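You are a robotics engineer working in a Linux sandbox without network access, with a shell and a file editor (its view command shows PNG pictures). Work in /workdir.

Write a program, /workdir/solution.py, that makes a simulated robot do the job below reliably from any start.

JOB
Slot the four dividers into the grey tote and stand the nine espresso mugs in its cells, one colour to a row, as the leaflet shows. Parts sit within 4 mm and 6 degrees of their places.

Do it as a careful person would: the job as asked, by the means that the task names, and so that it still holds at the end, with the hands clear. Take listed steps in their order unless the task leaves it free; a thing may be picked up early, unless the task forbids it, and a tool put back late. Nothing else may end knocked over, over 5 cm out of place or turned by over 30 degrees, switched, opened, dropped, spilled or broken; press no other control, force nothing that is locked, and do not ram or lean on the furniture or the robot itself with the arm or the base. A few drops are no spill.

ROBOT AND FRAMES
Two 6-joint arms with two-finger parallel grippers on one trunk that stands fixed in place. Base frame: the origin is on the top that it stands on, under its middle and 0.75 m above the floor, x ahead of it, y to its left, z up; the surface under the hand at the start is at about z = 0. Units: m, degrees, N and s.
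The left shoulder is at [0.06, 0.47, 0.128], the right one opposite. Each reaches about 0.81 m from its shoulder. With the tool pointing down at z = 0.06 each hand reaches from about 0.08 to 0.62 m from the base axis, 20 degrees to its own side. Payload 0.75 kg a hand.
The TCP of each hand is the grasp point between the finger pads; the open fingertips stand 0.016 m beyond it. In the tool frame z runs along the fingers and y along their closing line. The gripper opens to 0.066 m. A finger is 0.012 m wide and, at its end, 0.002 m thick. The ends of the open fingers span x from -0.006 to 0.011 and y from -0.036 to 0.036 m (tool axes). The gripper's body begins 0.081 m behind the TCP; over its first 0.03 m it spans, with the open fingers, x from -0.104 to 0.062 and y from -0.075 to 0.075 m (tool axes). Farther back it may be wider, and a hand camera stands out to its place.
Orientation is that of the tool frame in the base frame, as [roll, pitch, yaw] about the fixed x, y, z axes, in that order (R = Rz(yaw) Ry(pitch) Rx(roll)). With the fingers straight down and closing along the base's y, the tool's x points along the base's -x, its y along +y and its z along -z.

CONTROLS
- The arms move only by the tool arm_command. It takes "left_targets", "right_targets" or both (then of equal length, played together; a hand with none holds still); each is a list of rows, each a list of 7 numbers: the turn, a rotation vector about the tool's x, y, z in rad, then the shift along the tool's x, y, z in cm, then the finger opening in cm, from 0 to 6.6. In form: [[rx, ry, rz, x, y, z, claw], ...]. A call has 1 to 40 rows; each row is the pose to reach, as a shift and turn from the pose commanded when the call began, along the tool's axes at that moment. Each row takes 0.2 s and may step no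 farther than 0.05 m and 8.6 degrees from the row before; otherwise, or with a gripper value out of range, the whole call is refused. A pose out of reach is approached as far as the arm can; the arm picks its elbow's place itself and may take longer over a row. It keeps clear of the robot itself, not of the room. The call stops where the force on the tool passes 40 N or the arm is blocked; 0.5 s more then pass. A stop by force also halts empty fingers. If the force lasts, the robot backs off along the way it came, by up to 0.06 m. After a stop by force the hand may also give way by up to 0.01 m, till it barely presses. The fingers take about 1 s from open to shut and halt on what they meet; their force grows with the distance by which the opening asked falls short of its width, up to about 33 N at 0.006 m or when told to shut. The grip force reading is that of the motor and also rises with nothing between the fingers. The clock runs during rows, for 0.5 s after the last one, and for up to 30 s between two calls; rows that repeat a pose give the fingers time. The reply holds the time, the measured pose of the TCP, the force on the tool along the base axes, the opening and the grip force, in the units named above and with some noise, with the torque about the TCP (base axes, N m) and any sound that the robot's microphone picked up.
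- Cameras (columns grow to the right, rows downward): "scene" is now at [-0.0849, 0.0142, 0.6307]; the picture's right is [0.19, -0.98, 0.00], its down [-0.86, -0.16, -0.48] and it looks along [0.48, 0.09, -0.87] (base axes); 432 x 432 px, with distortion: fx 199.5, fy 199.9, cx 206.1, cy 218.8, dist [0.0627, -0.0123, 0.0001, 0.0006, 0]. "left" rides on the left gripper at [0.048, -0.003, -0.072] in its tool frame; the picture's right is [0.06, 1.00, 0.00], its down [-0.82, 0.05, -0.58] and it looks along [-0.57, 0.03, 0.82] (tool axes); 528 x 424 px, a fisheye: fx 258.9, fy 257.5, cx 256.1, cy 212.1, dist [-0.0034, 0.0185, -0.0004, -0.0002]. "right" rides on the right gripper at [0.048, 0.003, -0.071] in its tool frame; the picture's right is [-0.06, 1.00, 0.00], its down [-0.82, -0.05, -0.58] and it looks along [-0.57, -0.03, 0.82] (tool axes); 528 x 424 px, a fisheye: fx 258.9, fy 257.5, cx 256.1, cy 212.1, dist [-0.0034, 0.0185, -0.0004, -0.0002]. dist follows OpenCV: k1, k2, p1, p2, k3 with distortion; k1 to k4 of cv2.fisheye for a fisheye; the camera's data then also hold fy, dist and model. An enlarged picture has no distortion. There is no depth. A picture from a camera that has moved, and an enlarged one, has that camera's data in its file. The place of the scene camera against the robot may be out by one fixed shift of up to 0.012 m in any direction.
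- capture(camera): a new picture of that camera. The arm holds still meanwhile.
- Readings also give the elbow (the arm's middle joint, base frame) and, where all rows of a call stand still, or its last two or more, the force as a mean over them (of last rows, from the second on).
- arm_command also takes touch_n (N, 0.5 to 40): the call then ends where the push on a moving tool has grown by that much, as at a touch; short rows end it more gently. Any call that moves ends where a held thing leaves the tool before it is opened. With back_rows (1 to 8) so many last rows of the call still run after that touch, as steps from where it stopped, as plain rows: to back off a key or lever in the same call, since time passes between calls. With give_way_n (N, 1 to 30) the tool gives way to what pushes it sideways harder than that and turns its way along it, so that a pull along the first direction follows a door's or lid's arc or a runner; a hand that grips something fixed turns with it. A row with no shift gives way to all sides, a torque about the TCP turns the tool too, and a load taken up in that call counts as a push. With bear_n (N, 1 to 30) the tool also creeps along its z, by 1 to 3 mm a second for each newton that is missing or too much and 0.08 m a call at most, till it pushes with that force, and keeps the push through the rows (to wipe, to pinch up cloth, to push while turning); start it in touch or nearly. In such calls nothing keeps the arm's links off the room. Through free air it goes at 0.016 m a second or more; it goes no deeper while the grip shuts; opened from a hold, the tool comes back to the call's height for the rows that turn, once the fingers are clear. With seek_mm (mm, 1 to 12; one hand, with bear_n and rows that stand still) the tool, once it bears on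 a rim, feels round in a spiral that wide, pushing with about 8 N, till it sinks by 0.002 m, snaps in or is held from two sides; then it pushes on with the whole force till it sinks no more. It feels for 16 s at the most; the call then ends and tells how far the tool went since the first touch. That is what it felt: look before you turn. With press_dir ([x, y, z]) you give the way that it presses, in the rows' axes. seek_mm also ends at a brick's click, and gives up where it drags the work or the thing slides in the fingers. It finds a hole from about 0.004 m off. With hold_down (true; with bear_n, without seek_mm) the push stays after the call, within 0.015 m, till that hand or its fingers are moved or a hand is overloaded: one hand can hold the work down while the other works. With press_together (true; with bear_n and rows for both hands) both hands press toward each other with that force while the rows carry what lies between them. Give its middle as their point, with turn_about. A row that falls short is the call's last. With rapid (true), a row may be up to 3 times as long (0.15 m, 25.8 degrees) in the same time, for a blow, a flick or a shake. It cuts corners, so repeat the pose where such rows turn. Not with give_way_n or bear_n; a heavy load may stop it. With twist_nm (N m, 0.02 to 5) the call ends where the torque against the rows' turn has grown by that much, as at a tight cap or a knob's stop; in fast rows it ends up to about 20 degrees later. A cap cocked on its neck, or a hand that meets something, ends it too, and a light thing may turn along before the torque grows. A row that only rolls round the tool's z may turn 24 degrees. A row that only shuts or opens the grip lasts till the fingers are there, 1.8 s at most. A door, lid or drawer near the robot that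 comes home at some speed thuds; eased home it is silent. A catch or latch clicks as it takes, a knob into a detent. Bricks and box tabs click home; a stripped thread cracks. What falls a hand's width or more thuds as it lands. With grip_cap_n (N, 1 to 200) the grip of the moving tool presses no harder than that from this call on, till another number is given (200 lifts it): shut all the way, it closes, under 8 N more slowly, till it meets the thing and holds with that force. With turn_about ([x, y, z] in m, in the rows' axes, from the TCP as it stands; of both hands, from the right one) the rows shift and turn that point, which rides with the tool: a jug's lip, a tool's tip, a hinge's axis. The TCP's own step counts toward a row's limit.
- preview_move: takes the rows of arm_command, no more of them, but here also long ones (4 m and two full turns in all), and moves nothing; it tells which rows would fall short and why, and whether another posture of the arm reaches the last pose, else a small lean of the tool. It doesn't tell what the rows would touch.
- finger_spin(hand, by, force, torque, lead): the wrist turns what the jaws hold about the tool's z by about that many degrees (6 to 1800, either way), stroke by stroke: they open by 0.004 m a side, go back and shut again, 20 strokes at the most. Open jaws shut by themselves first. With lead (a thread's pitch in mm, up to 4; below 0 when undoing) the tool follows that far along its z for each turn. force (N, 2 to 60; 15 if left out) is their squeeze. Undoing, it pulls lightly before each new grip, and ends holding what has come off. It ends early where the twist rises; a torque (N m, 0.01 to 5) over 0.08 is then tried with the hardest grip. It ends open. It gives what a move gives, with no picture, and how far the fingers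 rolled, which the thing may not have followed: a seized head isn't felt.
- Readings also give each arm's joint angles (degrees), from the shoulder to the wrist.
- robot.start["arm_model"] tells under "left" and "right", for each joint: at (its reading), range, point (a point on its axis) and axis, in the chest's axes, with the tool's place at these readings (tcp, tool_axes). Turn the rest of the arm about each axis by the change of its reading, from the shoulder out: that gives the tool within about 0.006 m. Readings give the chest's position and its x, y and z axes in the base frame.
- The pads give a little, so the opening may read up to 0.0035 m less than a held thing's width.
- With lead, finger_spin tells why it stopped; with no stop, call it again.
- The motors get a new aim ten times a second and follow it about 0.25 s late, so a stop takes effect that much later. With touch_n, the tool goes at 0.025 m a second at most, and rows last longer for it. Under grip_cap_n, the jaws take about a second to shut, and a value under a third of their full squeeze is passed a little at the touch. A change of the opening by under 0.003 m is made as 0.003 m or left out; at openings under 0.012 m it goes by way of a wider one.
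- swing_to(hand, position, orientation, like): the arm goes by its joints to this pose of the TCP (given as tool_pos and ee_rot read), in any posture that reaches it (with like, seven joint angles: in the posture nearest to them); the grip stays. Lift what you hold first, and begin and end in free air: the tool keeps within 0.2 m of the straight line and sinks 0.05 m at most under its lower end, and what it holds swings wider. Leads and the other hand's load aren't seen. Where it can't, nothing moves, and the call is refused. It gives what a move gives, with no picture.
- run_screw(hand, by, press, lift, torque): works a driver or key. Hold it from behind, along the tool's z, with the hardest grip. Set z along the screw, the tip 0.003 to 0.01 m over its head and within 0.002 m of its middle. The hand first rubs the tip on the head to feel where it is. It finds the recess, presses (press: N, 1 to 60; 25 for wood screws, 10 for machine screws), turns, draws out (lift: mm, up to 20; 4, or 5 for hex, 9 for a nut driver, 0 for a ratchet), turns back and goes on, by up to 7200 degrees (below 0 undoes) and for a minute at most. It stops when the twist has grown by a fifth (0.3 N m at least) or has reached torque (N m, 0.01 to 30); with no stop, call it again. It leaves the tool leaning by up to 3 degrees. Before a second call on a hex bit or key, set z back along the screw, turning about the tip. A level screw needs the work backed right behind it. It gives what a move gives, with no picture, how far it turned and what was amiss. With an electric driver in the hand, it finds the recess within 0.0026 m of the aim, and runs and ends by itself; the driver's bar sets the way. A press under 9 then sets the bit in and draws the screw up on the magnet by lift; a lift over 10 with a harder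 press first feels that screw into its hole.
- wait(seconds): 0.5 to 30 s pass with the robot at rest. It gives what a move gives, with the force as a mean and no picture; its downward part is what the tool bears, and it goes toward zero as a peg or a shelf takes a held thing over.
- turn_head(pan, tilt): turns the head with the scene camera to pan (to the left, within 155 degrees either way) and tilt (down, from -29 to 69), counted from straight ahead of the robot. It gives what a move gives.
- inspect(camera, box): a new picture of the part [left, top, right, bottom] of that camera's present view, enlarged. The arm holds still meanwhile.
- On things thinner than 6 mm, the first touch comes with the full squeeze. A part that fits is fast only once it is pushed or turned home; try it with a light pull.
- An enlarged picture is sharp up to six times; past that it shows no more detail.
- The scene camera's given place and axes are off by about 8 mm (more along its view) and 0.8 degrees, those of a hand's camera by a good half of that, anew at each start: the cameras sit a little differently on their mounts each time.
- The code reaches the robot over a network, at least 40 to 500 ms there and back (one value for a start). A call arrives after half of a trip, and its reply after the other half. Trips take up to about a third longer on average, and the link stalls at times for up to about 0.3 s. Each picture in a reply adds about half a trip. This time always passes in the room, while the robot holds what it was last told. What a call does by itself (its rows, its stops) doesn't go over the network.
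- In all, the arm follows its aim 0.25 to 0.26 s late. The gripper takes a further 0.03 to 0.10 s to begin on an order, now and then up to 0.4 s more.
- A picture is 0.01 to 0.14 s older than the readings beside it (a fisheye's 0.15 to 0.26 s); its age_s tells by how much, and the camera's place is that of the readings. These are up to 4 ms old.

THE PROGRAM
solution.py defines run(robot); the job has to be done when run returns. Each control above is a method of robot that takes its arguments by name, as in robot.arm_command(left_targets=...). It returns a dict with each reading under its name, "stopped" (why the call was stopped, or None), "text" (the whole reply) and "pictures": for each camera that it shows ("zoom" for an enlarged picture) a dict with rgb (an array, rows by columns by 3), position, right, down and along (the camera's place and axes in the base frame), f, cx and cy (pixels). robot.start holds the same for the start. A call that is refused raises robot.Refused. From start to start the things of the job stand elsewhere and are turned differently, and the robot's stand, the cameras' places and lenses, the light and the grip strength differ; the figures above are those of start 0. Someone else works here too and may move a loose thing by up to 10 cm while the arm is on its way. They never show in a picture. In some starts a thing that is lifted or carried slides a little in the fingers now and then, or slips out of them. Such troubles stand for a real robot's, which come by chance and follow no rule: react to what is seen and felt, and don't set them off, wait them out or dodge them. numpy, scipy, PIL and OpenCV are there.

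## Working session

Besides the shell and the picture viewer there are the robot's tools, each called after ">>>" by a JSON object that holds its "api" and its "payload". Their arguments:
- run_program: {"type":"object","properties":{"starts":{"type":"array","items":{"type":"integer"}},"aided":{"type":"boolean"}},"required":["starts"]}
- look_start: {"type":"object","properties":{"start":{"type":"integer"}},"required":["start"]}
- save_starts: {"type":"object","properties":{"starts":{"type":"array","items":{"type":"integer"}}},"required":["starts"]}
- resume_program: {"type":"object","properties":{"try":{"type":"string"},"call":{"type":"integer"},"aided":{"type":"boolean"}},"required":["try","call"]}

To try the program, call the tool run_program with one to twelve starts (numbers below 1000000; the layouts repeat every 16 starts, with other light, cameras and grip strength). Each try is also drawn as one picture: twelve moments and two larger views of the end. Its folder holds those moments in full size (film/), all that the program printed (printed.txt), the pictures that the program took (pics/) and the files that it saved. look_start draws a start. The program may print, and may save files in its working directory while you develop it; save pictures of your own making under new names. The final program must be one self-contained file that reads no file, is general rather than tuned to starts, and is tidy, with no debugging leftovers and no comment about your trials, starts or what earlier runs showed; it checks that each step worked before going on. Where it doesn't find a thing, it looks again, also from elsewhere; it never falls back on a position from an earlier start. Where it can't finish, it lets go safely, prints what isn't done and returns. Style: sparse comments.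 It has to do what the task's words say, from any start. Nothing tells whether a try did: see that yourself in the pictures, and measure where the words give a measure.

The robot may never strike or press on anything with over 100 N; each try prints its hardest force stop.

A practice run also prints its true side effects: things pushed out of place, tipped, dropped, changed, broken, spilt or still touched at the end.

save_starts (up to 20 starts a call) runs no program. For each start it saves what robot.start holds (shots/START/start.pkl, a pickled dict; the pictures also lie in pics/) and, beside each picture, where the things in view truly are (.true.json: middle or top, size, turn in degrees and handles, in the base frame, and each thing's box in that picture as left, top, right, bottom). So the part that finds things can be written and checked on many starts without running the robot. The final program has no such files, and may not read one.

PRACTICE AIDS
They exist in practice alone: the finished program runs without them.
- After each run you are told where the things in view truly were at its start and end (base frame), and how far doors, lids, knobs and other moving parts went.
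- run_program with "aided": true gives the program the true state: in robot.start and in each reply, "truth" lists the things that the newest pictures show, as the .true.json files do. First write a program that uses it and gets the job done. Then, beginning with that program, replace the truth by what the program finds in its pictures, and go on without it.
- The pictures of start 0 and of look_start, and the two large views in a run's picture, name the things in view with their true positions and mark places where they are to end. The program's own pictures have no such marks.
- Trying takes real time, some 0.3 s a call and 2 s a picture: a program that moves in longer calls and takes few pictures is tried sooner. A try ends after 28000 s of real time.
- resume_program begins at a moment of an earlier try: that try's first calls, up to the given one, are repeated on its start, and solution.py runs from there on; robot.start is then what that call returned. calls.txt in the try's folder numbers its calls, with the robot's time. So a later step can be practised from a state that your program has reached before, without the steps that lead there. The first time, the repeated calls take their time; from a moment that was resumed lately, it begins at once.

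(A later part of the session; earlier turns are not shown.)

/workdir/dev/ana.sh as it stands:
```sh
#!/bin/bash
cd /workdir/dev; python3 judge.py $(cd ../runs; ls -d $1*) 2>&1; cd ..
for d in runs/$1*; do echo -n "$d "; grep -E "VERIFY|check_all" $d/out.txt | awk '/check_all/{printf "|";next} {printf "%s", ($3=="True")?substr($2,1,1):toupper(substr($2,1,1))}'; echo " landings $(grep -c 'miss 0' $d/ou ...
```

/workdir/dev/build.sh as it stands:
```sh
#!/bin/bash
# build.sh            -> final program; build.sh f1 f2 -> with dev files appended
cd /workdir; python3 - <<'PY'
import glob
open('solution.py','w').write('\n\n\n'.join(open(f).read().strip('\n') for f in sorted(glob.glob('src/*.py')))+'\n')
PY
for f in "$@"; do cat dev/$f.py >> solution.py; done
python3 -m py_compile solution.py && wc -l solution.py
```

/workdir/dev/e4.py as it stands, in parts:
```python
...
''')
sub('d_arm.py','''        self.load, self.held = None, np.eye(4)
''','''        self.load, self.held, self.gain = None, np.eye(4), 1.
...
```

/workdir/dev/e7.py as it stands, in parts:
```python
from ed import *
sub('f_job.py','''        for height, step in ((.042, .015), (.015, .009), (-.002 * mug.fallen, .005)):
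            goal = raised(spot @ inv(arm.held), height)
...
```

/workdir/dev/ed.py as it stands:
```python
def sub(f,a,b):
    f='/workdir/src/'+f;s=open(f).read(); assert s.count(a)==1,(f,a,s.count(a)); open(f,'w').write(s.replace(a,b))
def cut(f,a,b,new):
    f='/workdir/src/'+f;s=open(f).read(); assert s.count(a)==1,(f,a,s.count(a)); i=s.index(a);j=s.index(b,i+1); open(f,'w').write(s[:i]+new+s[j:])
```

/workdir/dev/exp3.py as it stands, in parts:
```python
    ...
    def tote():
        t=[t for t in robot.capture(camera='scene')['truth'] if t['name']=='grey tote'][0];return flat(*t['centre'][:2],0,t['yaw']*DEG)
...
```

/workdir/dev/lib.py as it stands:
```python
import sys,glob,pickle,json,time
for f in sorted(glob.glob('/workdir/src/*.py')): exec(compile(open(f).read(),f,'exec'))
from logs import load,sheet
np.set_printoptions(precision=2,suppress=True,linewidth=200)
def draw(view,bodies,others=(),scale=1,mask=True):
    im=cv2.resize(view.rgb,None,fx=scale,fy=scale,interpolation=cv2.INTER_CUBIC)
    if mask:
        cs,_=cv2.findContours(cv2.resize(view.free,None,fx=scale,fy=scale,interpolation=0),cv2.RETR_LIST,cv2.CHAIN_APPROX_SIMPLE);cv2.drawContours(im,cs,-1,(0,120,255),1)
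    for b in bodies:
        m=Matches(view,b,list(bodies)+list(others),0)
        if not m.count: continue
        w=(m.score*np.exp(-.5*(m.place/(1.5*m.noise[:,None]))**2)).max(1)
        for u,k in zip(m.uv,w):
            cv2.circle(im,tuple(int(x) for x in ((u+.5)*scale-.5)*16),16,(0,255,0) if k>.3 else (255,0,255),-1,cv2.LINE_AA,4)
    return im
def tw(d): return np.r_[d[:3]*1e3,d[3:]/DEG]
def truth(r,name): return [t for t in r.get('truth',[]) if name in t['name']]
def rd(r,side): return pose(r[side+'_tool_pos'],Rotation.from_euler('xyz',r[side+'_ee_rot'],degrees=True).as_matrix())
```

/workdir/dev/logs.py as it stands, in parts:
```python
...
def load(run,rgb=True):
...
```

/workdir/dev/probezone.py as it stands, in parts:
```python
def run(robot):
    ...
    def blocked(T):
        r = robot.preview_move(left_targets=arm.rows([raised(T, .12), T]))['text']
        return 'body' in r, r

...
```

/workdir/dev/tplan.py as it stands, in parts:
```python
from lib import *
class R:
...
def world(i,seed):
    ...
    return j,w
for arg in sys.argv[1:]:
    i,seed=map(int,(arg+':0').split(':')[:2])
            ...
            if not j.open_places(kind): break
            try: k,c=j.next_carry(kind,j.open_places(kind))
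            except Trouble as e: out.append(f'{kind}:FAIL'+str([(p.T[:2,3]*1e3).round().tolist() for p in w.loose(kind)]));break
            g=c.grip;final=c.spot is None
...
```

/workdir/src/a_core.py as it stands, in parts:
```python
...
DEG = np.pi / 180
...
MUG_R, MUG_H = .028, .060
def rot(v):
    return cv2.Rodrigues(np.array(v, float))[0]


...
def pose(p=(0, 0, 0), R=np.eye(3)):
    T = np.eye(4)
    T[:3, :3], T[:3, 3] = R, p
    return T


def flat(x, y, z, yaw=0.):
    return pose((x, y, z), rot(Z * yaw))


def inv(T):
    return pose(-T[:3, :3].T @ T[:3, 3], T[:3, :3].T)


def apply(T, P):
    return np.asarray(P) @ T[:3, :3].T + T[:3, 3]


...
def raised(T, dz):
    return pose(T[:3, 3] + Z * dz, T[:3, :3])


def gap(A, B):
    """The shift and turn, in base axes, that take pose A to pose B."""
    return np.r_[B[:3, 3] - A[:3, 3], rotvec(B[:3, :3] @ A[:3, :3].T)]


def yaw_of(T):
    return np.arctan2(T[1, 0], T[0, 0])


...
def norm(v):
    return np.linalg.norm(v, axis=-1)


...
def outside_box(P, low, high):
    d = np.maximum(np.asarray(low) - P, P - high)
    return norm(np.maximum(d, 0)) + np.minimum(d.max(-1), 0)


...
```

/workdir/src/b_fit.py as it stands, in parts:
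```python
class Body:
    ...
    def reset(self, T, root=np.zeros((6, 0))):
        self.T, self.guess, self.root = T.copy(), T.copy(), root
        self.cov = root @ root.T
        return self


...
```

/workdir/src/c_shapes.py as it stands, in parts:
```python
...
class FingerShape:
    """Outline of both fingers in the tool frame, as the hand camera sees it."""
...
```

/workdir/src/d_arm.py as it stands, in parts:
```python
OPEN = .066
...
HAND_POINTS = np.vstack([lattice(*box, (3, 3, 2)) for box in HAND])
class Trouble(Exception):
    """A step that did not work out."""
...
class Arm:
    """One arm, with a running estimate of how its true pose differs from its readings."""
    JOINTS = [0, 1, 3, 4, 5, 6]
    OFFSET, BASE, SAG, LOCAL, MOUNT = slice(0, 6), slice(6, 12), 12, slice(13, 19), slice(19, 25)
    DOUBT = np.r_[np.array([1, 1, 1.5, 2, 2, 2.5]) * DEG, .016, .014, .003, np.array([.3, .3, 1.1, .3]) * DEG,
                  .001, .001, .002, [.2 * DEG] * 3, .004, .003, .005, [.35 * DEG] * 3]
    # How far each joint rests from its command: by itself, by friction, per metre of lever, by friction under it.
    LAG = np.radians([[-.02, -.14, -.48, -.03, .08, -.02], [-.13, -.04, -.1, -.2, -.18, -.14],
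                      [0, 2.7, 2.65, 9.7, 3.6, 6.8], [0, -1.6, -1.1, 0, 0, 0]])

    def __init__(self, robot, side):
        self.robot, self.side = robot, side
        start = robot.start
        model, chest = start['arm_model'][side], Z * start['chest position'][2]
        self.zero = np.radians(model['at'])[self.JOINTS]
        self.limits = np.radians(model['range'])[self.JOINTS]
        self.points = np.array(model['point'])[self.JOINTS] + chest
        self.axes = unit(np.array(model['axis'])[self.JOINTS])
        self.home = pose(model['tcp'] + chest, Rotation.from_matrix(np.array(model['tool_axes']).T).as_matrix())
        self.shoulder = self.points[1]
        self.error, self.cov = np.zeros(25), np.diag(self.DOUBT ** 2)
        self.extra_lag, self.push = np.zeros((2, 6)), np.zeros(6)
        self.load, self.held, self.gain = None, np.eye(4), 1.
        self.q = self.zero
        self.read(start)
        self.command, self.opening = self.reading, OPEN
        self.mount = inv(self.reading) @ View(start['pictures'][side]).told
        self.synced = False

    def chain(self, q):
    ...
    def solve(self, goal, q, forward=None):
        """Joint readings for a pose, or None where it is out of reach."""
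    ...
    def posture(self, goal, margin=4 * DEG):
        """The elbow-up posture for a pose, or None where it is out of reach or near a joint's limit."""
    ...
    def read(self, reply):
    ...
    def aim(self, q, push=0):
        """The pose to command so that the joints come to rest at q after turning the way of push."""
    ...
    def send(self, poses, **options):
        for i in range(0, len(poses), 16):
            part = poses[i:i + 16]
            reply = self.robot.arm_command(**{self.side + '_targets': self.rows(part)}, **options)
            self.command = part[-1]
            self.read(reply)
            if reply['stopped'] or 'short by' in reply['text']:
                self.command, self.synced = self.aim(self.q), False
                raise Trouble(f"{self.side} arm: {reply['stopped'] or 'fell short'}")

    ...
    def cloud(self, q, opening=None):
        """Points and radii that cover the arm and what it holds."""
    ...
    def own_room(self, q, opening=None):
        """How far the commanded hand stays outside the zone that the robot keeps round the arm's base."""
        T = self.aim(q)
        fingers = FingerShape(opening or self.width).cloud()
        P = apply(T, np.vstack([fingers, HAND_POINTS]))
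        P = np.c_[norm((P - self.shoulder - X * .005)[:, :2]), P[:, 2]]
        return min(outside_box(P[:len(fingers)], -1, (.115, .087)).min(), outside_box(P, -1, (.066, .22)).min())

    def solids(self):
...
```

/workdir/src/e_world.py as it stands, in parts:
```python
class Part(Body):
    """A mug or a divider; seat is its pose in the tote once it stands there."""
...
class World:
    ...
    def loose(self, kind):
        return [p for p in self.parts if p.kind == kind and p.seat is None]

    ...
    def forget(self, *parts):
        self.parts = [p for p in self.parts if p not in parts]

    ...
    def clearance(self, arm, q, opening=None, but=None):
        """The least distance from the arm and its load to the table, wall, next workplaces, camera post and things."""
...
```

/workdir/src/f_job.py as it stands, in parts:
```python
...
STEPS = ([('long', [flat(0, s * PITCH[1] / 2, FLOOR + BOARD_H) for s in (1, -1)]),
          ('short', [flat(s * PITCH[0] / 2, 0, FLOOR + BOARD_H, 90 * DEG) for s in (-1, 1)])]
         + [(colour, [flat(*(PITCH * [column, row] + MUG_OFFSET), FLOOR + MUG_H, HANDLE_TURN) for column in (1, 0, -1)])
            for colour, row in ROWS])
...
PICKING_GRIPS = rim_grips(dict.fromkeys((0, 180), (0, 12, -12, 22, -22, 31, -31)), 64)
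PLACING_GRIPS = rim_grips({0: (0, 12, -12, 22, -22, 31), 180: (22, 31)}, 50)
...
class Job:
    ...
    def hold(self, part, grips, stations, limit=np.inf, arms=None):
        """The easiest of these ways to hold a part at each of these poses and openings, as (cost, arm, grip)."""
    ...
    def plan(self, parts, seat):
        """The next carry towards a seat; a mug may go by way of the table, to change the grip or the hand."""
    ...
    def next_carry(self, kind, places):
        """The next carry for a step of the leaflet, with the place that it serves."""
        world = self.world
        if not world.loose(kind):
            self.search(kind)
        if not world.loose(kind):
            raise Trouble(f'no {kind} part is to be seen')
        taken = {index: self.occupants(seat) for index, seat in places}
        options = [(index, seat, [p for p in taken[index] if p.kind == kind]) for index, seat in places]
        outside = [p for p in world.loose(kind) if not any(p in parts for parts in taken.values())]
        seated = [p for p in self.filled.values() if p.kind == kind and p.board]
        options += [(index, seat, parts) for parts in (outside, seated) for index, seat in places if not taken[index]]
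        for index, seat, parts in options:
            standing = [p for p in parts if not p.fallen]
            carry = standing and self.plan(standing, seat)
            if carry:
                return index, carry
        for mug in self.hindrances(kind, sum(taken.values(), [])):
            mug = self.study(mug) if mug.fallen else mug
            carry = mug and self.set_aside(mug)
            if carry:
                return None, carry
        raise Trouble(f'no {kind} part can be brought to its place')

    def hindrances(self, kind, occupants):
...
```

```bash
cd /workdir && dev/ana.sh 034 | grep -v "llssbbbyyyrrr|bbbyyyrrr"; grep -E "PLAN blue|parts" runs/034_start3008/out.txt | head -7 | cut -c1-220; echo; for r in 031_start1504 019_start64 030_start1008; do grep -E "PLAN blue" runs/$r/out.txt | cut -c1-120; done; sed -n 1,75p src/e_world.py
```

```text
034_start1078 13 parts in 13 places, worst 2.2 mm 0.5 deg
034_start3004 13 parts in 13 places, worst 1.1 mm 0.5 deg
034_start3005 13 parts in 13 places, worst 2.2 mm 0.5 deg
034_start3006 13 parts in 13 places, worst 1.8 mm 0.5 deg
034_start3007 13 parts in 13 places, worst 1.8 mm 1.0 deg
    blue 0.076 0.335 452.5 mm 112.5 deg
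034_start3008 13 parts in 13 places, worst 452.5 mm 112.5 deg
034_start3009 13 parts in 13 places, worst 1.7 mm 0.5 deg
034_start3013 13 parts in 13 places, worst 1.0 mm 0.5 deg
034_start3014 13 parts in 13 places, worst 1.6 mm 1.5 deg
034_start3017 13 parts in 13 places, worst 2.0 mm 1.0 deg
034_start3020 13 parts in 13 places, worst 1.7 mm 1.5 deg
034_start3023 13 parts in 13 places, worst 1.4 mm 1.5 deg
runs/034_start3008 llssbbyyyrrr|bbyyyrrr|bbyyyrrr|bbyyyrrr landings 12
  parts s(381,-288,-1) s(382,-216,-1) l(380,-324,-1) l(381,-252,-1) y(384,158,-44) b(386,248,-52) r(478,157,-48) r(165,103,0) r(382,354,-32) b(632,362,-124) y(481,295,-52) y(266,280,-168) b(103,329,-160)
[226 t=333] PLAN blue 0 [386.1 248.4] -52 left turn 0 lean 0 shift -3 stage [150. -40.] 3.5s
[258 t=399] PLAN blue 0 [150. -40.] 180 right turn 8 lean 0 shift -3 final 2.6s
[300 t=467] PLAN blue 1 [631.6 361.7] -124 left turn -8 lean -12 shift -1 stage [150. -40.] 3.8s
[312 t=490] PLAN blue 1 [625.9 357.4] 36 left turn 8 lean 22 shift -5 final 4.7s
[349 t=551] PLAN blue 2 [103.2 329. ] -160 left turn 64 lean -31 shift 0 stage [150. -40.] 4.0s
  parts y(384,160,-44) r(478,157,-48) r(381,350,-32) y(479,294,-148) y(270,279,-168) b(106,333,-166) r(240,460,180)

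[228 t=286] PLAN blue 0 [400.9 257. ] -52 left turn 0 lean 0 shift -3 stage [150.   0.] 3.6s
[260 t=344] PLAN blue 0 [150.   0.] 180 right turn 8 lean 0 shift -3 final 2.0s
[302 t=401] PLAN blue 1 [647.1 369.7] -124 left turn -8 lean -12 shift -1 stage [150.   0.] 3.2s
[314 t=420] PLAN blue 1 [640.4 365.9] 36 left turn 8 lean 22 shift -5 final 3.1s
[345 t=449] PLAN blue 1 [653.5 447.1] -120 left turn -8 lean -12 shift -1 stage [150.   0.] 3.4s
[355 t=463] PLAN blue 1 [646.1 441.8] 40 left turn 8 lean 22 shift -5 final 3.5s
[404 t=528] PLAN blue 2 [118.2 338.3] -160 left turn 64 lean -22 shift -0 stage [150.   0.] 3.0s
[416 t=547] PLAN blue 2 [120.6 341.9] -159 left turn -116 lean 12 shift 2 stage [150.   0.] 3.3s
[443 t=590] PLAN blue 2 [150.   0.] 180 left turn 8 lean 12 shift -4 final 1.1s
[235 t=309] PLAN blue 0 [393.1 268.6] -52 left turn 0 lean 0 shift -3 stage [150.   0.] 4.0s
[269 t=373] PLAN blue 0 [150.   0.] 180 right turn 8 lean 0 shift -3 final 3.0s
[307 t=430] PLAN blue 1 [636.8 386.2] -124 left turn -20 lean -12 shift -1 stage [150.   0.] 3.4s
[319 t=450] PLAN blue 1 [626.4 387.5] 36 left turn 8 lean 22 shift -5 final 3.3s
[356 t=504] PLAN blue 2 [108.8 344.3] -160 left turn -116 lean 12 shift 2 stage [150.   0.] 3.1s
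[382 t=547] PLAN blue 2 [150.   0.] 180 left turn 8 lean 12 shift -4 final 1.1s
[230 t=301] PLAN blue 0 [381.5 254.4] -52 left turn 0 lean 0 shift -3 stage [150.   0.] 4.7s
[262 t=364] PLAN blue 0 [150.   0.] 180 right turn 8 lean 0 shift -3 final 3.1s
[304 t=425] PLAN blue 1 [626.2 367.7] -128 left turn -8 lean -12 shift -1 stage [150.   0.] 3.9s
[316 t=445] PLAN blue 1 [619.1 365.7] 36 left turn 8 lean 22 shift -5 final 3.7s
[347 t=476] PLAN blue 1 [566.8 324.6] -128 left turn 8 lean 22 shift -5 final 3.2s
[389 t=544] PLAN blue 2 [ 98.4 335.3] -160 left turn -116 lean 12 shift 2 stage [150.   0.] 3.0s
[416 t=587] PLAN blue 2 [150.   0.] 180 left turn 8 lean 12 shift -4 final 1.1s
class Part(Body):
    """A mug or a divider; seat is its pose in the tote once it stands there."""

    def __init__(self, T, kind):
        self.kind, self.board, self.fallen = kind, kind in LENGTH, T[2, 2] < .5
        self.wide, self.narrow = (.022, .016) if self.board else (OPEN, OPEN if self.fallen else .0605)
        self.seat, self.origin, self.missed = None, None, 0
        shape = BoardShape(kind) if self.board else MugShape('rings', 'sides' if self.fallen else 'handle')
        super().__init__(T, shape=shape)

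    def fits(self, width):
        return .0006 < width < .005 if self.board else .051 < width < (.062 if self.fallen else .059)

    def loosen(self, shift, turn):
        return self.reset(self.T, spread(shift, turn, np.eye(3) if self.fallen else self.T[:3, :3]))


def surprise(body):
    """Squared distance of a fitted pose from its guess, in deviations."""
    return (np.linalg.lstsq(body.root, gap(body.guess, body.T), rcond=None)[0] ** 2).sum()


def apart(A, B, points):
    """How far these points of a thing lie apart in two of its poses."""
    return norm(apply(A, points) - apply(B, points)).max()


class World:
    """The things on the table, as the cameras have last shown them."""
    TILES = [np.array([x, y, 0]) for y in (.07, .39, -.25) for x in (.48, .13)]
    RIM = lattice(TOTE * [-.5, -.5, 1], TOTE * [.5, .5, 1], (2, 2, 1))

    def __init__(self, robot, arms):
        self.robot, self.arms = robot, arms
        self.scene = View(robot.start['pictures']['scene'])
        self.tote = self.leaflet = None
        self.parts, self.gain = [], 1.

    def things(self, *but):
        return [b for b in (self.tote, self.leaflet, *self.parts) if b and b not in but]

    def loose(self, kind):
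        return [p for p in self.parts if p.kind == kind and p.seat is None]

    def lacks(self, kind):
        return sum(p.kind == kind for p in self.parts) < (2 if kind in LENGTH else 3)

    def forget(self, *parts):
        self.parts = [p for p in self.parts if p not in parts]

    def in_tote(self, point, margin=0.):
        return (np.abs(apply(inv(self.tote.T), point)[:2]) < TOTE[:2] / 2 + margin).all()

    def at_leaflet(self, point):
        return self.leaflet and room_at(point[None], [self.leaflet])[0] < .02

    def clearance(self, arm, q, opening=None, but=None):
        """The least distance from the arm and its load to the table, wall, next workplaces, camera post and things."""
        P, radius = arm.cloud(q, opening)
        post = np.c_[P[:, 0] + .15 * P[:, 2], P[:, 1]]
        beside = np.where(radius > 0, np.maximum(.56 - np.abs(P[:, 1]), P[:, 2] - .085), 1)
        gaps = [P[:, 2], .75 - P[:, 0], beside, norm(post) - np.where(P[:, 2] < .05, .055, .04)]
        gaps += [room_at(P, [thing]) for thing in self.things(but, arm.load)]
        return min((np.min(gaps, 0) - radius).min(), arm.own_room(q, opening))

    def capture(self):
        return View(self.robot.capture(camera='scene')['pictures']['scene'], self.gain)

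    def zoom(self, centre, half):
        """An enlarged scene picture of a square on the table, with the arms masked."""
        uv = self.scene.project(np.r_[centre[:2], 0] + lattice((-half, -half, 0), (half, half, .07)))
        size = np.array(self.scene.rgb.shape[1::-1])
        side = min(np.ptp(uv, axis=0).max(), size.min() - 1)
        low = np.clip((uv.min(0) + uv.max(0) - side) / 2, 0, size - 1 - side)
        reply = self.robot.inspect(camera='scene', box=[int(v) for v in (*low, *(low + side))])
```

```bash
cd /workdir/dev && cat > zonefit3.py <<'EOF'
from lib import *
from scipy.optimize import minimize
out,sh=pickle.load(open('/workdir/runs/033_start0/zone.pkl','rb'))
F=FingerShape(OPEN).cloud()
D=[(apply(T,np.vstack([F,HAND_POINTS]))-sh*[1,1,0],b) for T,b,t in out if b or 'short' not in t]
PP=np.array([P for P,_ in D]);B=np.array([b for _,b in D]);r=norm(PP[...,:2]);phi=np.abs(np.arctan2(PP[...,1],PP[...,0]))/DEG;z=PP[...,2];n=len(F)
def room(p):
    R=np.interp(phi,[0,33,68,105],p[:4]/1e3)
    ob=lambda a,b:np.where((a>0)&(b>0),np.hypot(a,b),np.maximum(a,b))
    return np.minimum(ob(r-R,z-p[4]/1e3)[:,:n].min(1),ob(r-p[5]/1e3,z-p[6]/1e3).min(1))*1e3
def loss(p):
    m=room(p)*np.where(B,-1,1);return np.log1p(np.exp(-m)).sum()
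for p in (np.array([115,115,115,115,87,66,220.]),):
    m=room(p);print('old',loss(p),'blocked max',np.sort(m[B])[-6:],'free min',np.sort(m[~B])[:8])
    p=minimize(loss,p,method='Powell').x;m=room(p);print(p,loss(p),'blocked max',np.sort(m[B])[-6:],'free min',np.sort(m[~B])[:8])
EOF
python3 zonefit3.py
cat > margin.py <<'EOF'
from lib import *
exec(open('tplan.py').read().split('for arg in')[0].replace('from lib import *',''))
N=int(sys.argv[1])
for i in map(int,sys.argv[2:]):
    j,w=world(i,0);mugs=[p for p in w.parts if not p.board]
    for m in mugs:
        if min(norm((m.T[:3,3]-a.shoulder)[:2]) for a in j.arms)>.19 and .15<norm(m.T[:2,3])<.64: continue
        w.parts=[p for p in mugs if 'byr'.index(p.kind[0])>='byr'.index(m.kind[0])];rng=np.random.default_rng(0);cs=[]
        for k in range(N):
            for a in j.arms: a.error[a.LOCAL]=rng.normal(size=6)*[.005,.005,.003,2.5*DEG,2.5*DEG,2.5*DEG]*(k>0)
            cs.append(j.hold(m,PICKING_GRIPS,[(m.T,OPEN)])[0])
            if k==0 and cs[0]<1.5: break
        if len(cs)>1: print(i,m.kind[0],(m.T[:2,3]*1e3).round(),'nominal %.1f median %.1f none %d/%d'%(cs[0],np.median(cs),np.isinf(cs).sum(),N),flush=True)
EOF
export OMP_NUM_THREADS=1 OPENBLAS_NUM_THREADS=1; time (python3 margin.py 16 $(seq 0 7) > ../tmp/m1.txt 2>&1 & python3 margin.py 16 $(seq 8 15) > ../tmp/m2.txt 2>&1; wait); cat ../tmp/m1.txt ../tmp/m2.txt
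```

```text
old 2363.1380601903334 blocked max [2.77 2.84 3.41 3.64 4.37 5.54] free min [-44.15 -43.46 -41.51 -40.74 -37.   -35.46 -35.   -33.6 ]
[107.29 119.95 106.06 115.86  86.84 -53.4  220.  ] 351.16876909263635 blocked max [3.63 3.9  5.65 5.93 6.54 6.62] free min [-4.07 -3.99 -3.08 -3.02 -2.86 -2.71 -2.68 -2.53]
0 b [ 84. 338.] nominal 8.4 median 8.4 none 0/16
6 y [208. 494.] nominal 4.2 median 4.1 none 0/16
7 b [634. 313.] nominal 2.9 median 3.0 none 0/16
9 y [ 78. 320.] nominal 2.9 median 2.9 none 0/16
11 b [109. 326.] nominal 2.9 median 2.9 none 0/16
13 b [643. 309.] nominal 2.9 median 2.9 none 0/16
14 b [104. 323.] nominal 2.6 median 2.3 none 0/16
14 y [634. 261.] nominal 6.8 median 7.3 none 0/16
real	0m47.890s
user	1m19.591s
sys	0m0.177s
```

```bash
cd /workdir/dev && awk '/^\[349/{f=1} f{print; n++} n>9{exit}' ../runs/034_start3008/out.txt | cut -c1-150; cat > why.py <<'EOF'
from lib import *
exec(open('tplan.py').read().split('for arg in')[0].replace('from lib import *',''))
L=load('034_start3008',False);nc=0;pics={}
for n,kw,r in L:
    if n not in('note','start'): nc+=1
    for p in r.get('pictures',{}).values(): pics[p['index']]=p
    if n=='note' and kw['name']=='fit' and kw['who']=='examine' and 349<nc<365:
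        v=[o for o in kw['objs'] if o['index'] is not None][0];p=pics[v['index']]
        told=pose(p['position'],Rotation.from_matrix(np.array([p['right'],p['down'],p['along']]).T).as_matrix());seen=v['T']
        mugT=kw['objs'][kw['pairs'][0][1]]['T']
j,w=world(0,0);a=j.arms[0]
rd,tr=told@inv(a.mount),seen@inv(a.mount);e=gap(rd,tr);print('tool error',e[:3]*1e3,e[3:]/DEG,'mug',mugT[:2,3],yaw_of(mugT)/DEG)
a.error[a.LOCAL]=e;m=Part(mugT,'blue');w.parts=[m]
res=[]
for c,g in PICKING_GRIPS:
    T=m.T@g;hi=a.posture(raised(T,.095));lo=None if hi is None else a.solve(T,hi)
    if lo is None: continue
    lim=min((lo-a.limits[:,0]).min(),(a.limits[:,1]-lo).min())/DEG
    def rooms(q):
        A=a.aim(q);f=FingerShape(OPEN).cloud();P=apply(A,np.vstack([f,HAND_POINTS]));P=np.c_[norm((P-a.shoulder)[:,:2]),P[:,2]]
        return outside_box(P[:len(f)],-1,(.115,.087)).min(),outside_box(P,-1,(.066,.22)).min()
    r=np.min([rooms(lo),rooms(hi)],0)*1e3
    res.append((min(*r),c,yaw_of(g)/DEG,np.arcsin(g[2,0])/DEG,lim,*r,min(w.clearance(a,q,OPEN,m) for q in(lo,hi))*1e3))
R=np.array(res);np.set_printoptions(precision=1);print(R[np.argsort(-R[:,5])[:14],1:]);print(np.degrees(a.limits).T)
EOF
python3 why.py
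```

```text
[349 t=551] PLAN blue 2 [103.2 329. ] -160 left turn 64 lean -31 shift 0 stage [150. -40.] 4.0s
[349 t=551] fetch left blue 
    #224 examine v156:b79/118 | v156(3.9 0.1) blue(1.6 1.7)
  approach [-0.2 -0.9  1.6 -0.2 -0.1 -0.2]
    #225 examine v157:b74/115 | v157(0.8 0.1) blue(0.5 0.2)
[364 t=579] PLAN red None [168.7 100.7] 0 left turn 0 lean 0 shift -3 stage [240. 460.] 6.6s
[364 t=579] fetch left red 
    #243 examine v165:r93/120 | v165(1.1 0.1) red(0.3 0.8)
  approach [-0.1 -0.1  0.9 -0.2 -0.2 -0. ]
    #244 examine v166:r91/120 | v166(0.0 0.1) red(0.2 0.1)
tool error [12.97 -5.8  -6.23] [-1.07 -0.16  0.28] mug [0.11 0.33] -158.0521372984053
[[   9.  -116.    12.    30.9    6.8   17.4    6.9]
 [   8.4 -116.    12.    30.5    6.7   17.4    6.9]
 [   5.5   64.   -22.     5.     5.5   -1.    -1.1]
 [   4.9   64.   -22.     5.     5.5   -1.    -1.1]
 [   9.8 -116.    22.    35.4    5.1   31.6    5.2]
 [   9.2 -116.    22.    35.     5.1   31.6    5.2]
 [   3.5   64.   -12.     7.9    4.9  -20.7  -20.9]
 [   2.9   64.   -12.     7.9    4.9  -20.7  -20.9]
 [   8.3   64.   -31.     3.3    4.2   18.5    4.4]
 [   7.7   64.   -31.     3.2    4.2   18.5    4.4]
 [  11.  -116.    31.    39.2    3.9   45.3    4. ]
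 [  10.4 -116.    31.    38.8    3.8   45.3    4. ]
 [   8.6 -116.     0.    25.4    3.4    2.5    1.7]
 [   8.  -116.     0.    24.8    2.     2.5    1.7]]
[[-175. -104.    2. -175. -105. -175.]
 [ 175.   70.  178.  175.  126.  175.]]
```

```bash
cd /workdir/dev && grep -E "^  parts" ../runs/034_start3008/out.txt | sed -n '2,6p;12p' | grep -oE "b\([^)]*\)" | tr '\n' ' '; cat > why2.py <<'EOF'
exec(open('why.py').read().split('res=[]')[0])
nc=0
for n,kw,r in L:
    if n not in('note','start'): nc+=1
    if n=='note' and kw['name']=='world' and 394<nc<418: W=kw
w.tote.reset(W['tote']);w.leaflet.reset(W['leaflet']);w.parts=[]
for k,T,s in W['parts']: p=Part(T,k);p.seat=s;w.parts.append(p)
m=w.loose('blue')[0];print(m.T[:2,3],yaw_of(m.T)/DEG)
seat=dict(STEPS)['blue'][2]
print('onward',j.hold(m,PLACING_GRIPS,[(w.tote.T@seat,m.narrow)])[0])
for yaw in (-166,-162,-158,-154):
  for dx in (0,.004,-.004):
    m.reset(flat(.106+dx,.333,MUG_H,yaw*DEG))
    c,arm,g=j.hold(m,PICKING_GRIPS,[(m.T,OPEN)])
    print(yaw,dx,'%.1f'%c,arm and (round(yaw_of(g)/DEG),round(np.arcsin(g[2,0])/DEG)),bool(arm and j.plan([m],seat)))
EOF
python3 why2.py
```

```text
b(106,333,-166) b(106,333,-166) b(106,333,-166) b(106,333,-166) b(106,333,-166) b(106,333,-166) tool error [12.97 -5.8  -6.23] [-1.07 -0.16  0.28] mug [0.11 0.33] -158.0521372984053
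[0.11 0.33] -166.0521372984053
onward 1.6391901908663646
-166 0 inf None False
-166 0.004 inf None False
-166 -0.004 11.5 (-116, 12) True
-162 0 9.3 (-116, 12) True
-162 0.004 9.5 (-116, 12) True
-162 -0.004 9.1 (-116, 12) True
-158 0 8.4 (-116, 12) True
-158 0.004 8.4 (-116, 12) True
-158 -0.004 8.4 (-116, 12) True
-154 0 8.4 (-116, 12) True
-154 0.004 8.4 (-116, 12) True
-154 -0.004 8.4 (-116, 12) True
```

```bash
cd /workdir/dev && cat > why3.py <<'EOF'
from lib import *
exec(open('tplan.py').read().split('for arg in')[0].replace('from lib import *',''))
F=FingerShape(OPEN).cloud()
for run in ('030_start1078','031_start1078'):
    L=load(run,False);j=Job(R(L[0][2]|{'pictures':pickle.load(open('../shots/6/start.pkl','rb'))['pictures']}));a=j.arms[0]
    for n,kw,r in L:
        if n=='note' and kw['name']=='lag' and kw['side']=='left': cmd=a.chain(kw['aim'])[0]
        if n=='arm_command' and 'short by' in r['text']:
            row=kw['left_targets'][-1];T=cmd@pose(np.array(row[3:6])/100,rot(np.array(row[:3])))
            q=np.radians(r['left_joint angles'])[a.JOINTS];o=[]
            for A in (T,a.aim(q)):
                P=apply(A,F)-a.shoulder*[1,1,0];P=P[P[:,2]<.087];rr=norm(P[:,:2]);ph=np.arctan2(P[:,1],P[:,0])/DEG
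                m=rr-np.interp(np.abs(ph),[0,33,68,105],[.107,.12,.106,.116]);k=np.argmin(m);o+=[rr[k]*1e3,ph[k],m[k]*1e3]
            print(run,np.array(o),T[:3,3],r['text'].split('short by')[1][:9])
EOF
python3 why3.py
```

```text
030_start1078 [117.24  25.64   0.14 119.49  24.46   2.86] [0.21 0.49 0.06]  0.006 m 
030_start1078 [117.36  25.78   0.2  118.71  22.93   2.67] [0.21 0.5  0.06]  0.007 m 
031_start1078 [117.83  25.61   0.74 119.92  23.32   3.74] [0.21 0.5  0.06]  0.006 m 
031_start1078 [117.92  25.18   1.   120.05  22.92   4.02] [0.21 0.49 0.06]  0.007 m 
```

```bash
cd /workdir/dev && python3 - <<'EOF'
from ed import *
sub('d_arm.py','''        P = apply(T, np.vstack([fingers, HAND_POINTS]))
        P = np.c_[norm((P - self.shoulder - X * .005)[:, :2]), P[:, 2]]
        return min(outside_box(P[:len(fingers)], -1, (.115, .087)).min(), outside_box(P, -1, (.066, .22)).min())
''','''        x, y, z = (apply(T, np.vstack([fingers, HAND_POINTS])) - self.shoulder * [1, 1, 0]).T
        out, plate = np.hypot(x, y), np.interp(np.abs(np.arctan2(y, x)) / DEG, *self.PLATE)
        return min(outside_box(np.c_[out - plate, z][:len(fingers)], -1, (0, .087)).min(),
                   outside_box(np.c_[out, z], -1, (.066, .22)).min())
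''')
sub('d_arm.py','''                      [0, 2.7, 2.65, 9.7, 3.6, 6.8], [0, -1.6, -1.1, 0, 0, 0]])
''','''                      [0, 2.7, 2.65, 9.7, 3.6, 6.8], [0, -1.6, -1.1, 0, 0, 0]])
    # The outline of the zone round the base plate: degrees from ahead, and radii.
    PLATE = (0, 30, 68, 105), (.108, .121, .107, .116)
''')
EOF
cat > basemap.py <<'EOF'
from lib import *
exec(open('tplan.py').read().split('for arg in')[0].replace('from lib import *',''))
j,w=world(0,0);a=j.arms[0]
for arg in sys.argv[1:]:
    phi,r=map(float,arg.split(','));s=''
    for yaw in range(0,180,10):
        for k in (0,180):
            m=Part(flat(*(a.shoulder[:2]+r/1e3*np.array([np.cos(phi*DEG),np.sin(phi*DEG)])),MUG_H,(phi+yaw+k)*DEG),'blue');w.parts=[m]
            c=j.hold(m,PICKING_GRIPS,[(m.T,OPEN)],arms=[a])[0]
            s+='X' if np.isinf(c) else 'abcdefghijklmnopqrstuvw'[int(min(c,22))]
        s+=' '
    print('%5.0f %4.0f'%(phi,r),s,flush=True)
EOF
export OMP_NUM_THREADS=1 OPENBLAS_NUM_THREADS=1; time (python3 basemap.py -110,135 -110,145 -83,125 -83,134 -83,145 -55,135 -55,145 > ../tmp/m1.txt 2>&1 & python3 basemap.py -30,135 -30,145 -30,155 0,130 0,140 25,140 25,150 > ../tmp/m2.txt 2>&1; wait); cat ../tmp/m1.txt ../tmp/m2.txt; grep -n "def turn_handle" -A16 ../src/e_world.py; grep -n "HANDLE_BOX" ../src/c_shapes.py | head -3
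```

```text
 -110  135 ga ga ga ga ga ga hb hb ic ke ci ci bh ag ag ag ag ag 
 -110  145 ca ca da da da da ea db eb cc bd be ae ad ad ad ad ac 
  -83  125 ga ga ga ga ga hb hb ic jd XX XX ci ci bh bh ag ag ag 
  -83  134 fa fa fa fa fa ga gb gb ic hc ci ci bh ag ag ag ag ag 
  -83  145 ca ca da ca ca da da da db cb bc bd ae ad ad ad ad ac 
  -55  135 fa ga ga ga ga hb hb ic fd ch ch bg ag af af af af af 
  -55  145 ca ca da da da da eb db cc bc be ad ad ad ac ac ad ac 
  -30  135 ga ga ga ga ga ga hb hb ic lf ci ci bh ag ag ag ag ag 
  -30  145 ca ca da da da da ea eb eb cc be be ae ad ad ad ad ac 
  -30  155 ca ca ca ba ba ba ba da cb bb bc ad ad ac ab ab ab ac 
    0  130 ga ga ga ga ga hb hb ic mg XX gm ci bh bh ag ag ag ag 
    0  140 fa fa fa fa fa fa gb gb hc de ch bg bg af af af af af 
   25  140 fa ga ga ga ga ga hb hb hc cd bh bh ag ag ag ag ag ag 
   25  150 da ea fa ea fa fa fa db cb bc bd ad ad ac ac ac ad ae 
162:    def turn_handle(self, view, mug):
163-        votes = handle_votes(view, mug, self.things())
164-        votes = sum(np.roll(votes, k) * np.exp(-.5 * (k / 1.2) ** 2) for k in range(-3, 4)) / 3
165-        unseen = sum(np.roll(votes, k) for k in range(-10, 11)) / 200
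166-        turns = wrap(np.arange(90) * 4 * DEG)
167-        turn = turns[np.argmax(votes + unseen + .02 * np.cos(turns))]
168-        if abs(turn) > 6 * DEG:
169-            mug.reset(mug.T @ flat(0, 0, 0, turn))
170-
171-    def in_plain_view(self, view, mug):
172-        rim, eye = apply(mug.T, ring(12) * MUG_R), view.T[:3, 3]
173-        return view.sample(view.free, view.project(rim)).all() and not hidden(eye, rim, self.things(mug)).any()
174-
175-    def confirm_mug(self, view, point, colour, close):
176-        """The standing mug whose rim was spotted at this point, if there is one."""
177-        if self.at_leaflet(point):
178-            return None
87:    HANDLE_BOX = (0, -.004, -.05), (.046, .004, -.009)
147:        return np.minimum(body, outside_box(P, *self.HANDLE_BOX))
real	2m32.946s
user	4m50.548s
sys	0m0.186s
```

```bash
cd /workdir/dev && cat > yawmap.py <<'EOF'
from lib import *
exec(open('tplan.py').read().split('for arg in')[0].replace('from lib import *',''))
for i in map(int,sys.argv[1:]):
    j,w=world(i,0);a=j.arms[0];mugs=[p for p in w.parts if not p.board]
    for m in mugs:
        d=norm((m.T[:3,3]-a.shoulder)[:2]);T0=m.T
        if .19<d<.53 and norm(m.T[:2,3])>.14: continue
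        w.parts=[p for p in mugs if 'byr'.index(p.kind[0])>='byr'.index(m.kind[0])];s='';rng=np.random.default_rng(i)
        for yaw in range(0,360,15):
            for b in j.arms: b.error[b.LOCAL]=rng.normal(size=6)*[.006,.006,.003,2.5*DEG,2.5*DEG,2.5*DEG]
            m.reset(T0@flat(0,0,0,yaw*DEG))
            c=j.hold(m,PICKING_GRIPS,[(m.T,OPEN)])[0]
            s+='X' if np.isinf(c) else 'abcdefghijklmnopqrstuvw'[int(min(c,22))]
        m.reset(T0)
        if max(s.lower())>'f': print(i,m.kind[0],(m.T[:2,3]*1e3).round(),'%.0f'%(d*1e3),s,flush=True)
EOF
export OMP_NUM_THREADS=1 OPENBLAS_NUM_THREADS=1; time (python3 yawmap.py $(seq 0 7) > ../tmp/m1.txt 2>&1 & python3 yawmap.py $(seq 8 15) > ../tmp/m2.txt 2>&1; wait); cat ../tmp/m1.txt ../tmp/m2.txt; sed -n '/def renew_mugs/,$p' ../src/e_world.py
```

```text
0 b [ 84. 338.] 134 hggfcggfgfedcbaaaaaaabbe
6 y [208. 494.] 150 gebcbbaaaaaaaaabhabcbcad
9 y [ 78. 320.] 151 cacbdcdaaaaaaaaaaaaacicc
14 y [634. 261.] 611 igffffffggeedcbbbbbbccfh
    def renew_mugs(self):
        for centre in self.TILES:
            self.find_mugs(self.zoom(centre, .21), centre, .18)

    def renew_boards(self):
        for centre in lattice((.36, -.25, 0), (.18, .39, 0), (2, 3, 1)):
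            found = self.find_boards(self.zoom(centre, .2), centre, .21)
            if found:
                self.parts = found + [p for p in self.parts if not p.board or p.seat is not None]
                return

    def survey(self, boards):
        self.forget(*(p for p in self.parts if p.fallen))
        self.await_tote()
        self.find_leaflet()
        for _ in range(2):
            self.renew_mugs()
        for colour, _ in ROWS:
            for centre in self.TILES:
                if self.lacks(colour):
                    self.find_fallen([self.zoom(centre, .21)], colour, centre, .18)
        if boards:
            self.renew_boards()
real	0m47.678s
user	1m32.470s
sys	0m0.233s
```

```bash
cd /workdir/dev && python3 - <<'EOF'
from ed import *
sub('f_job.py','''                return None, carry
        raise Trouble(f'no {kind} part can be brought''','''                return None, carry
        world.forget(*(p for p in outside if not (p.board or p.fallen)))
        raise Trouble(f'no {kind} part can be brought''')
EOF
sed -i "s/out.append(f'{kind}:FAIL'+str(\[(p.T\[:2,3\]\*1e3).round().tolist() for p in w.loose(kind)\]))/out.append(f'{kind}:FAIL'+str(was))/; s/            try: k,c=j.next_carry/            was=[(p.T[:2,3]*1e3).round().tolist() for p in w.loose(kind)]\n            try: k,c=j.next_carry/" tplan.py
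export OMP_NUM_THREADS=1 OPENBLAS_NUM_THREADS=1; time (python3 tplan.py $(for s in 0 11 12; do for i in $(seq 0 7); do echo $i:$s; done; done) > ../tmp/p1.txt 2>&1 & python3 tplan.py $(for s in 0 11 12; do for i in $(seq 8 15); do echo $i:$s; done; done) > ../tmp/p2.txt 2>&1; wait); cat ../tmp/p1.txt ../tmp/p2.txt | wc -l; grep -hE "FAIL|LOOP|Error|\*" ../tmp/p1.txt ../tmp/p2.txt
```

```text
48
10:12 b1 b2 y*>(420,460) b0> b0 y0> y0 y1 y2> y2 r0> r0 r1 r2 42s
real	9m5.044s
user	17m5.270s
sys	0m0.499s
```

```bash
cd /workdir && dev/build.sh logwrap && awk 'length>120' src/*.py | wc -l
```

```text
2048 solution.py
0
```

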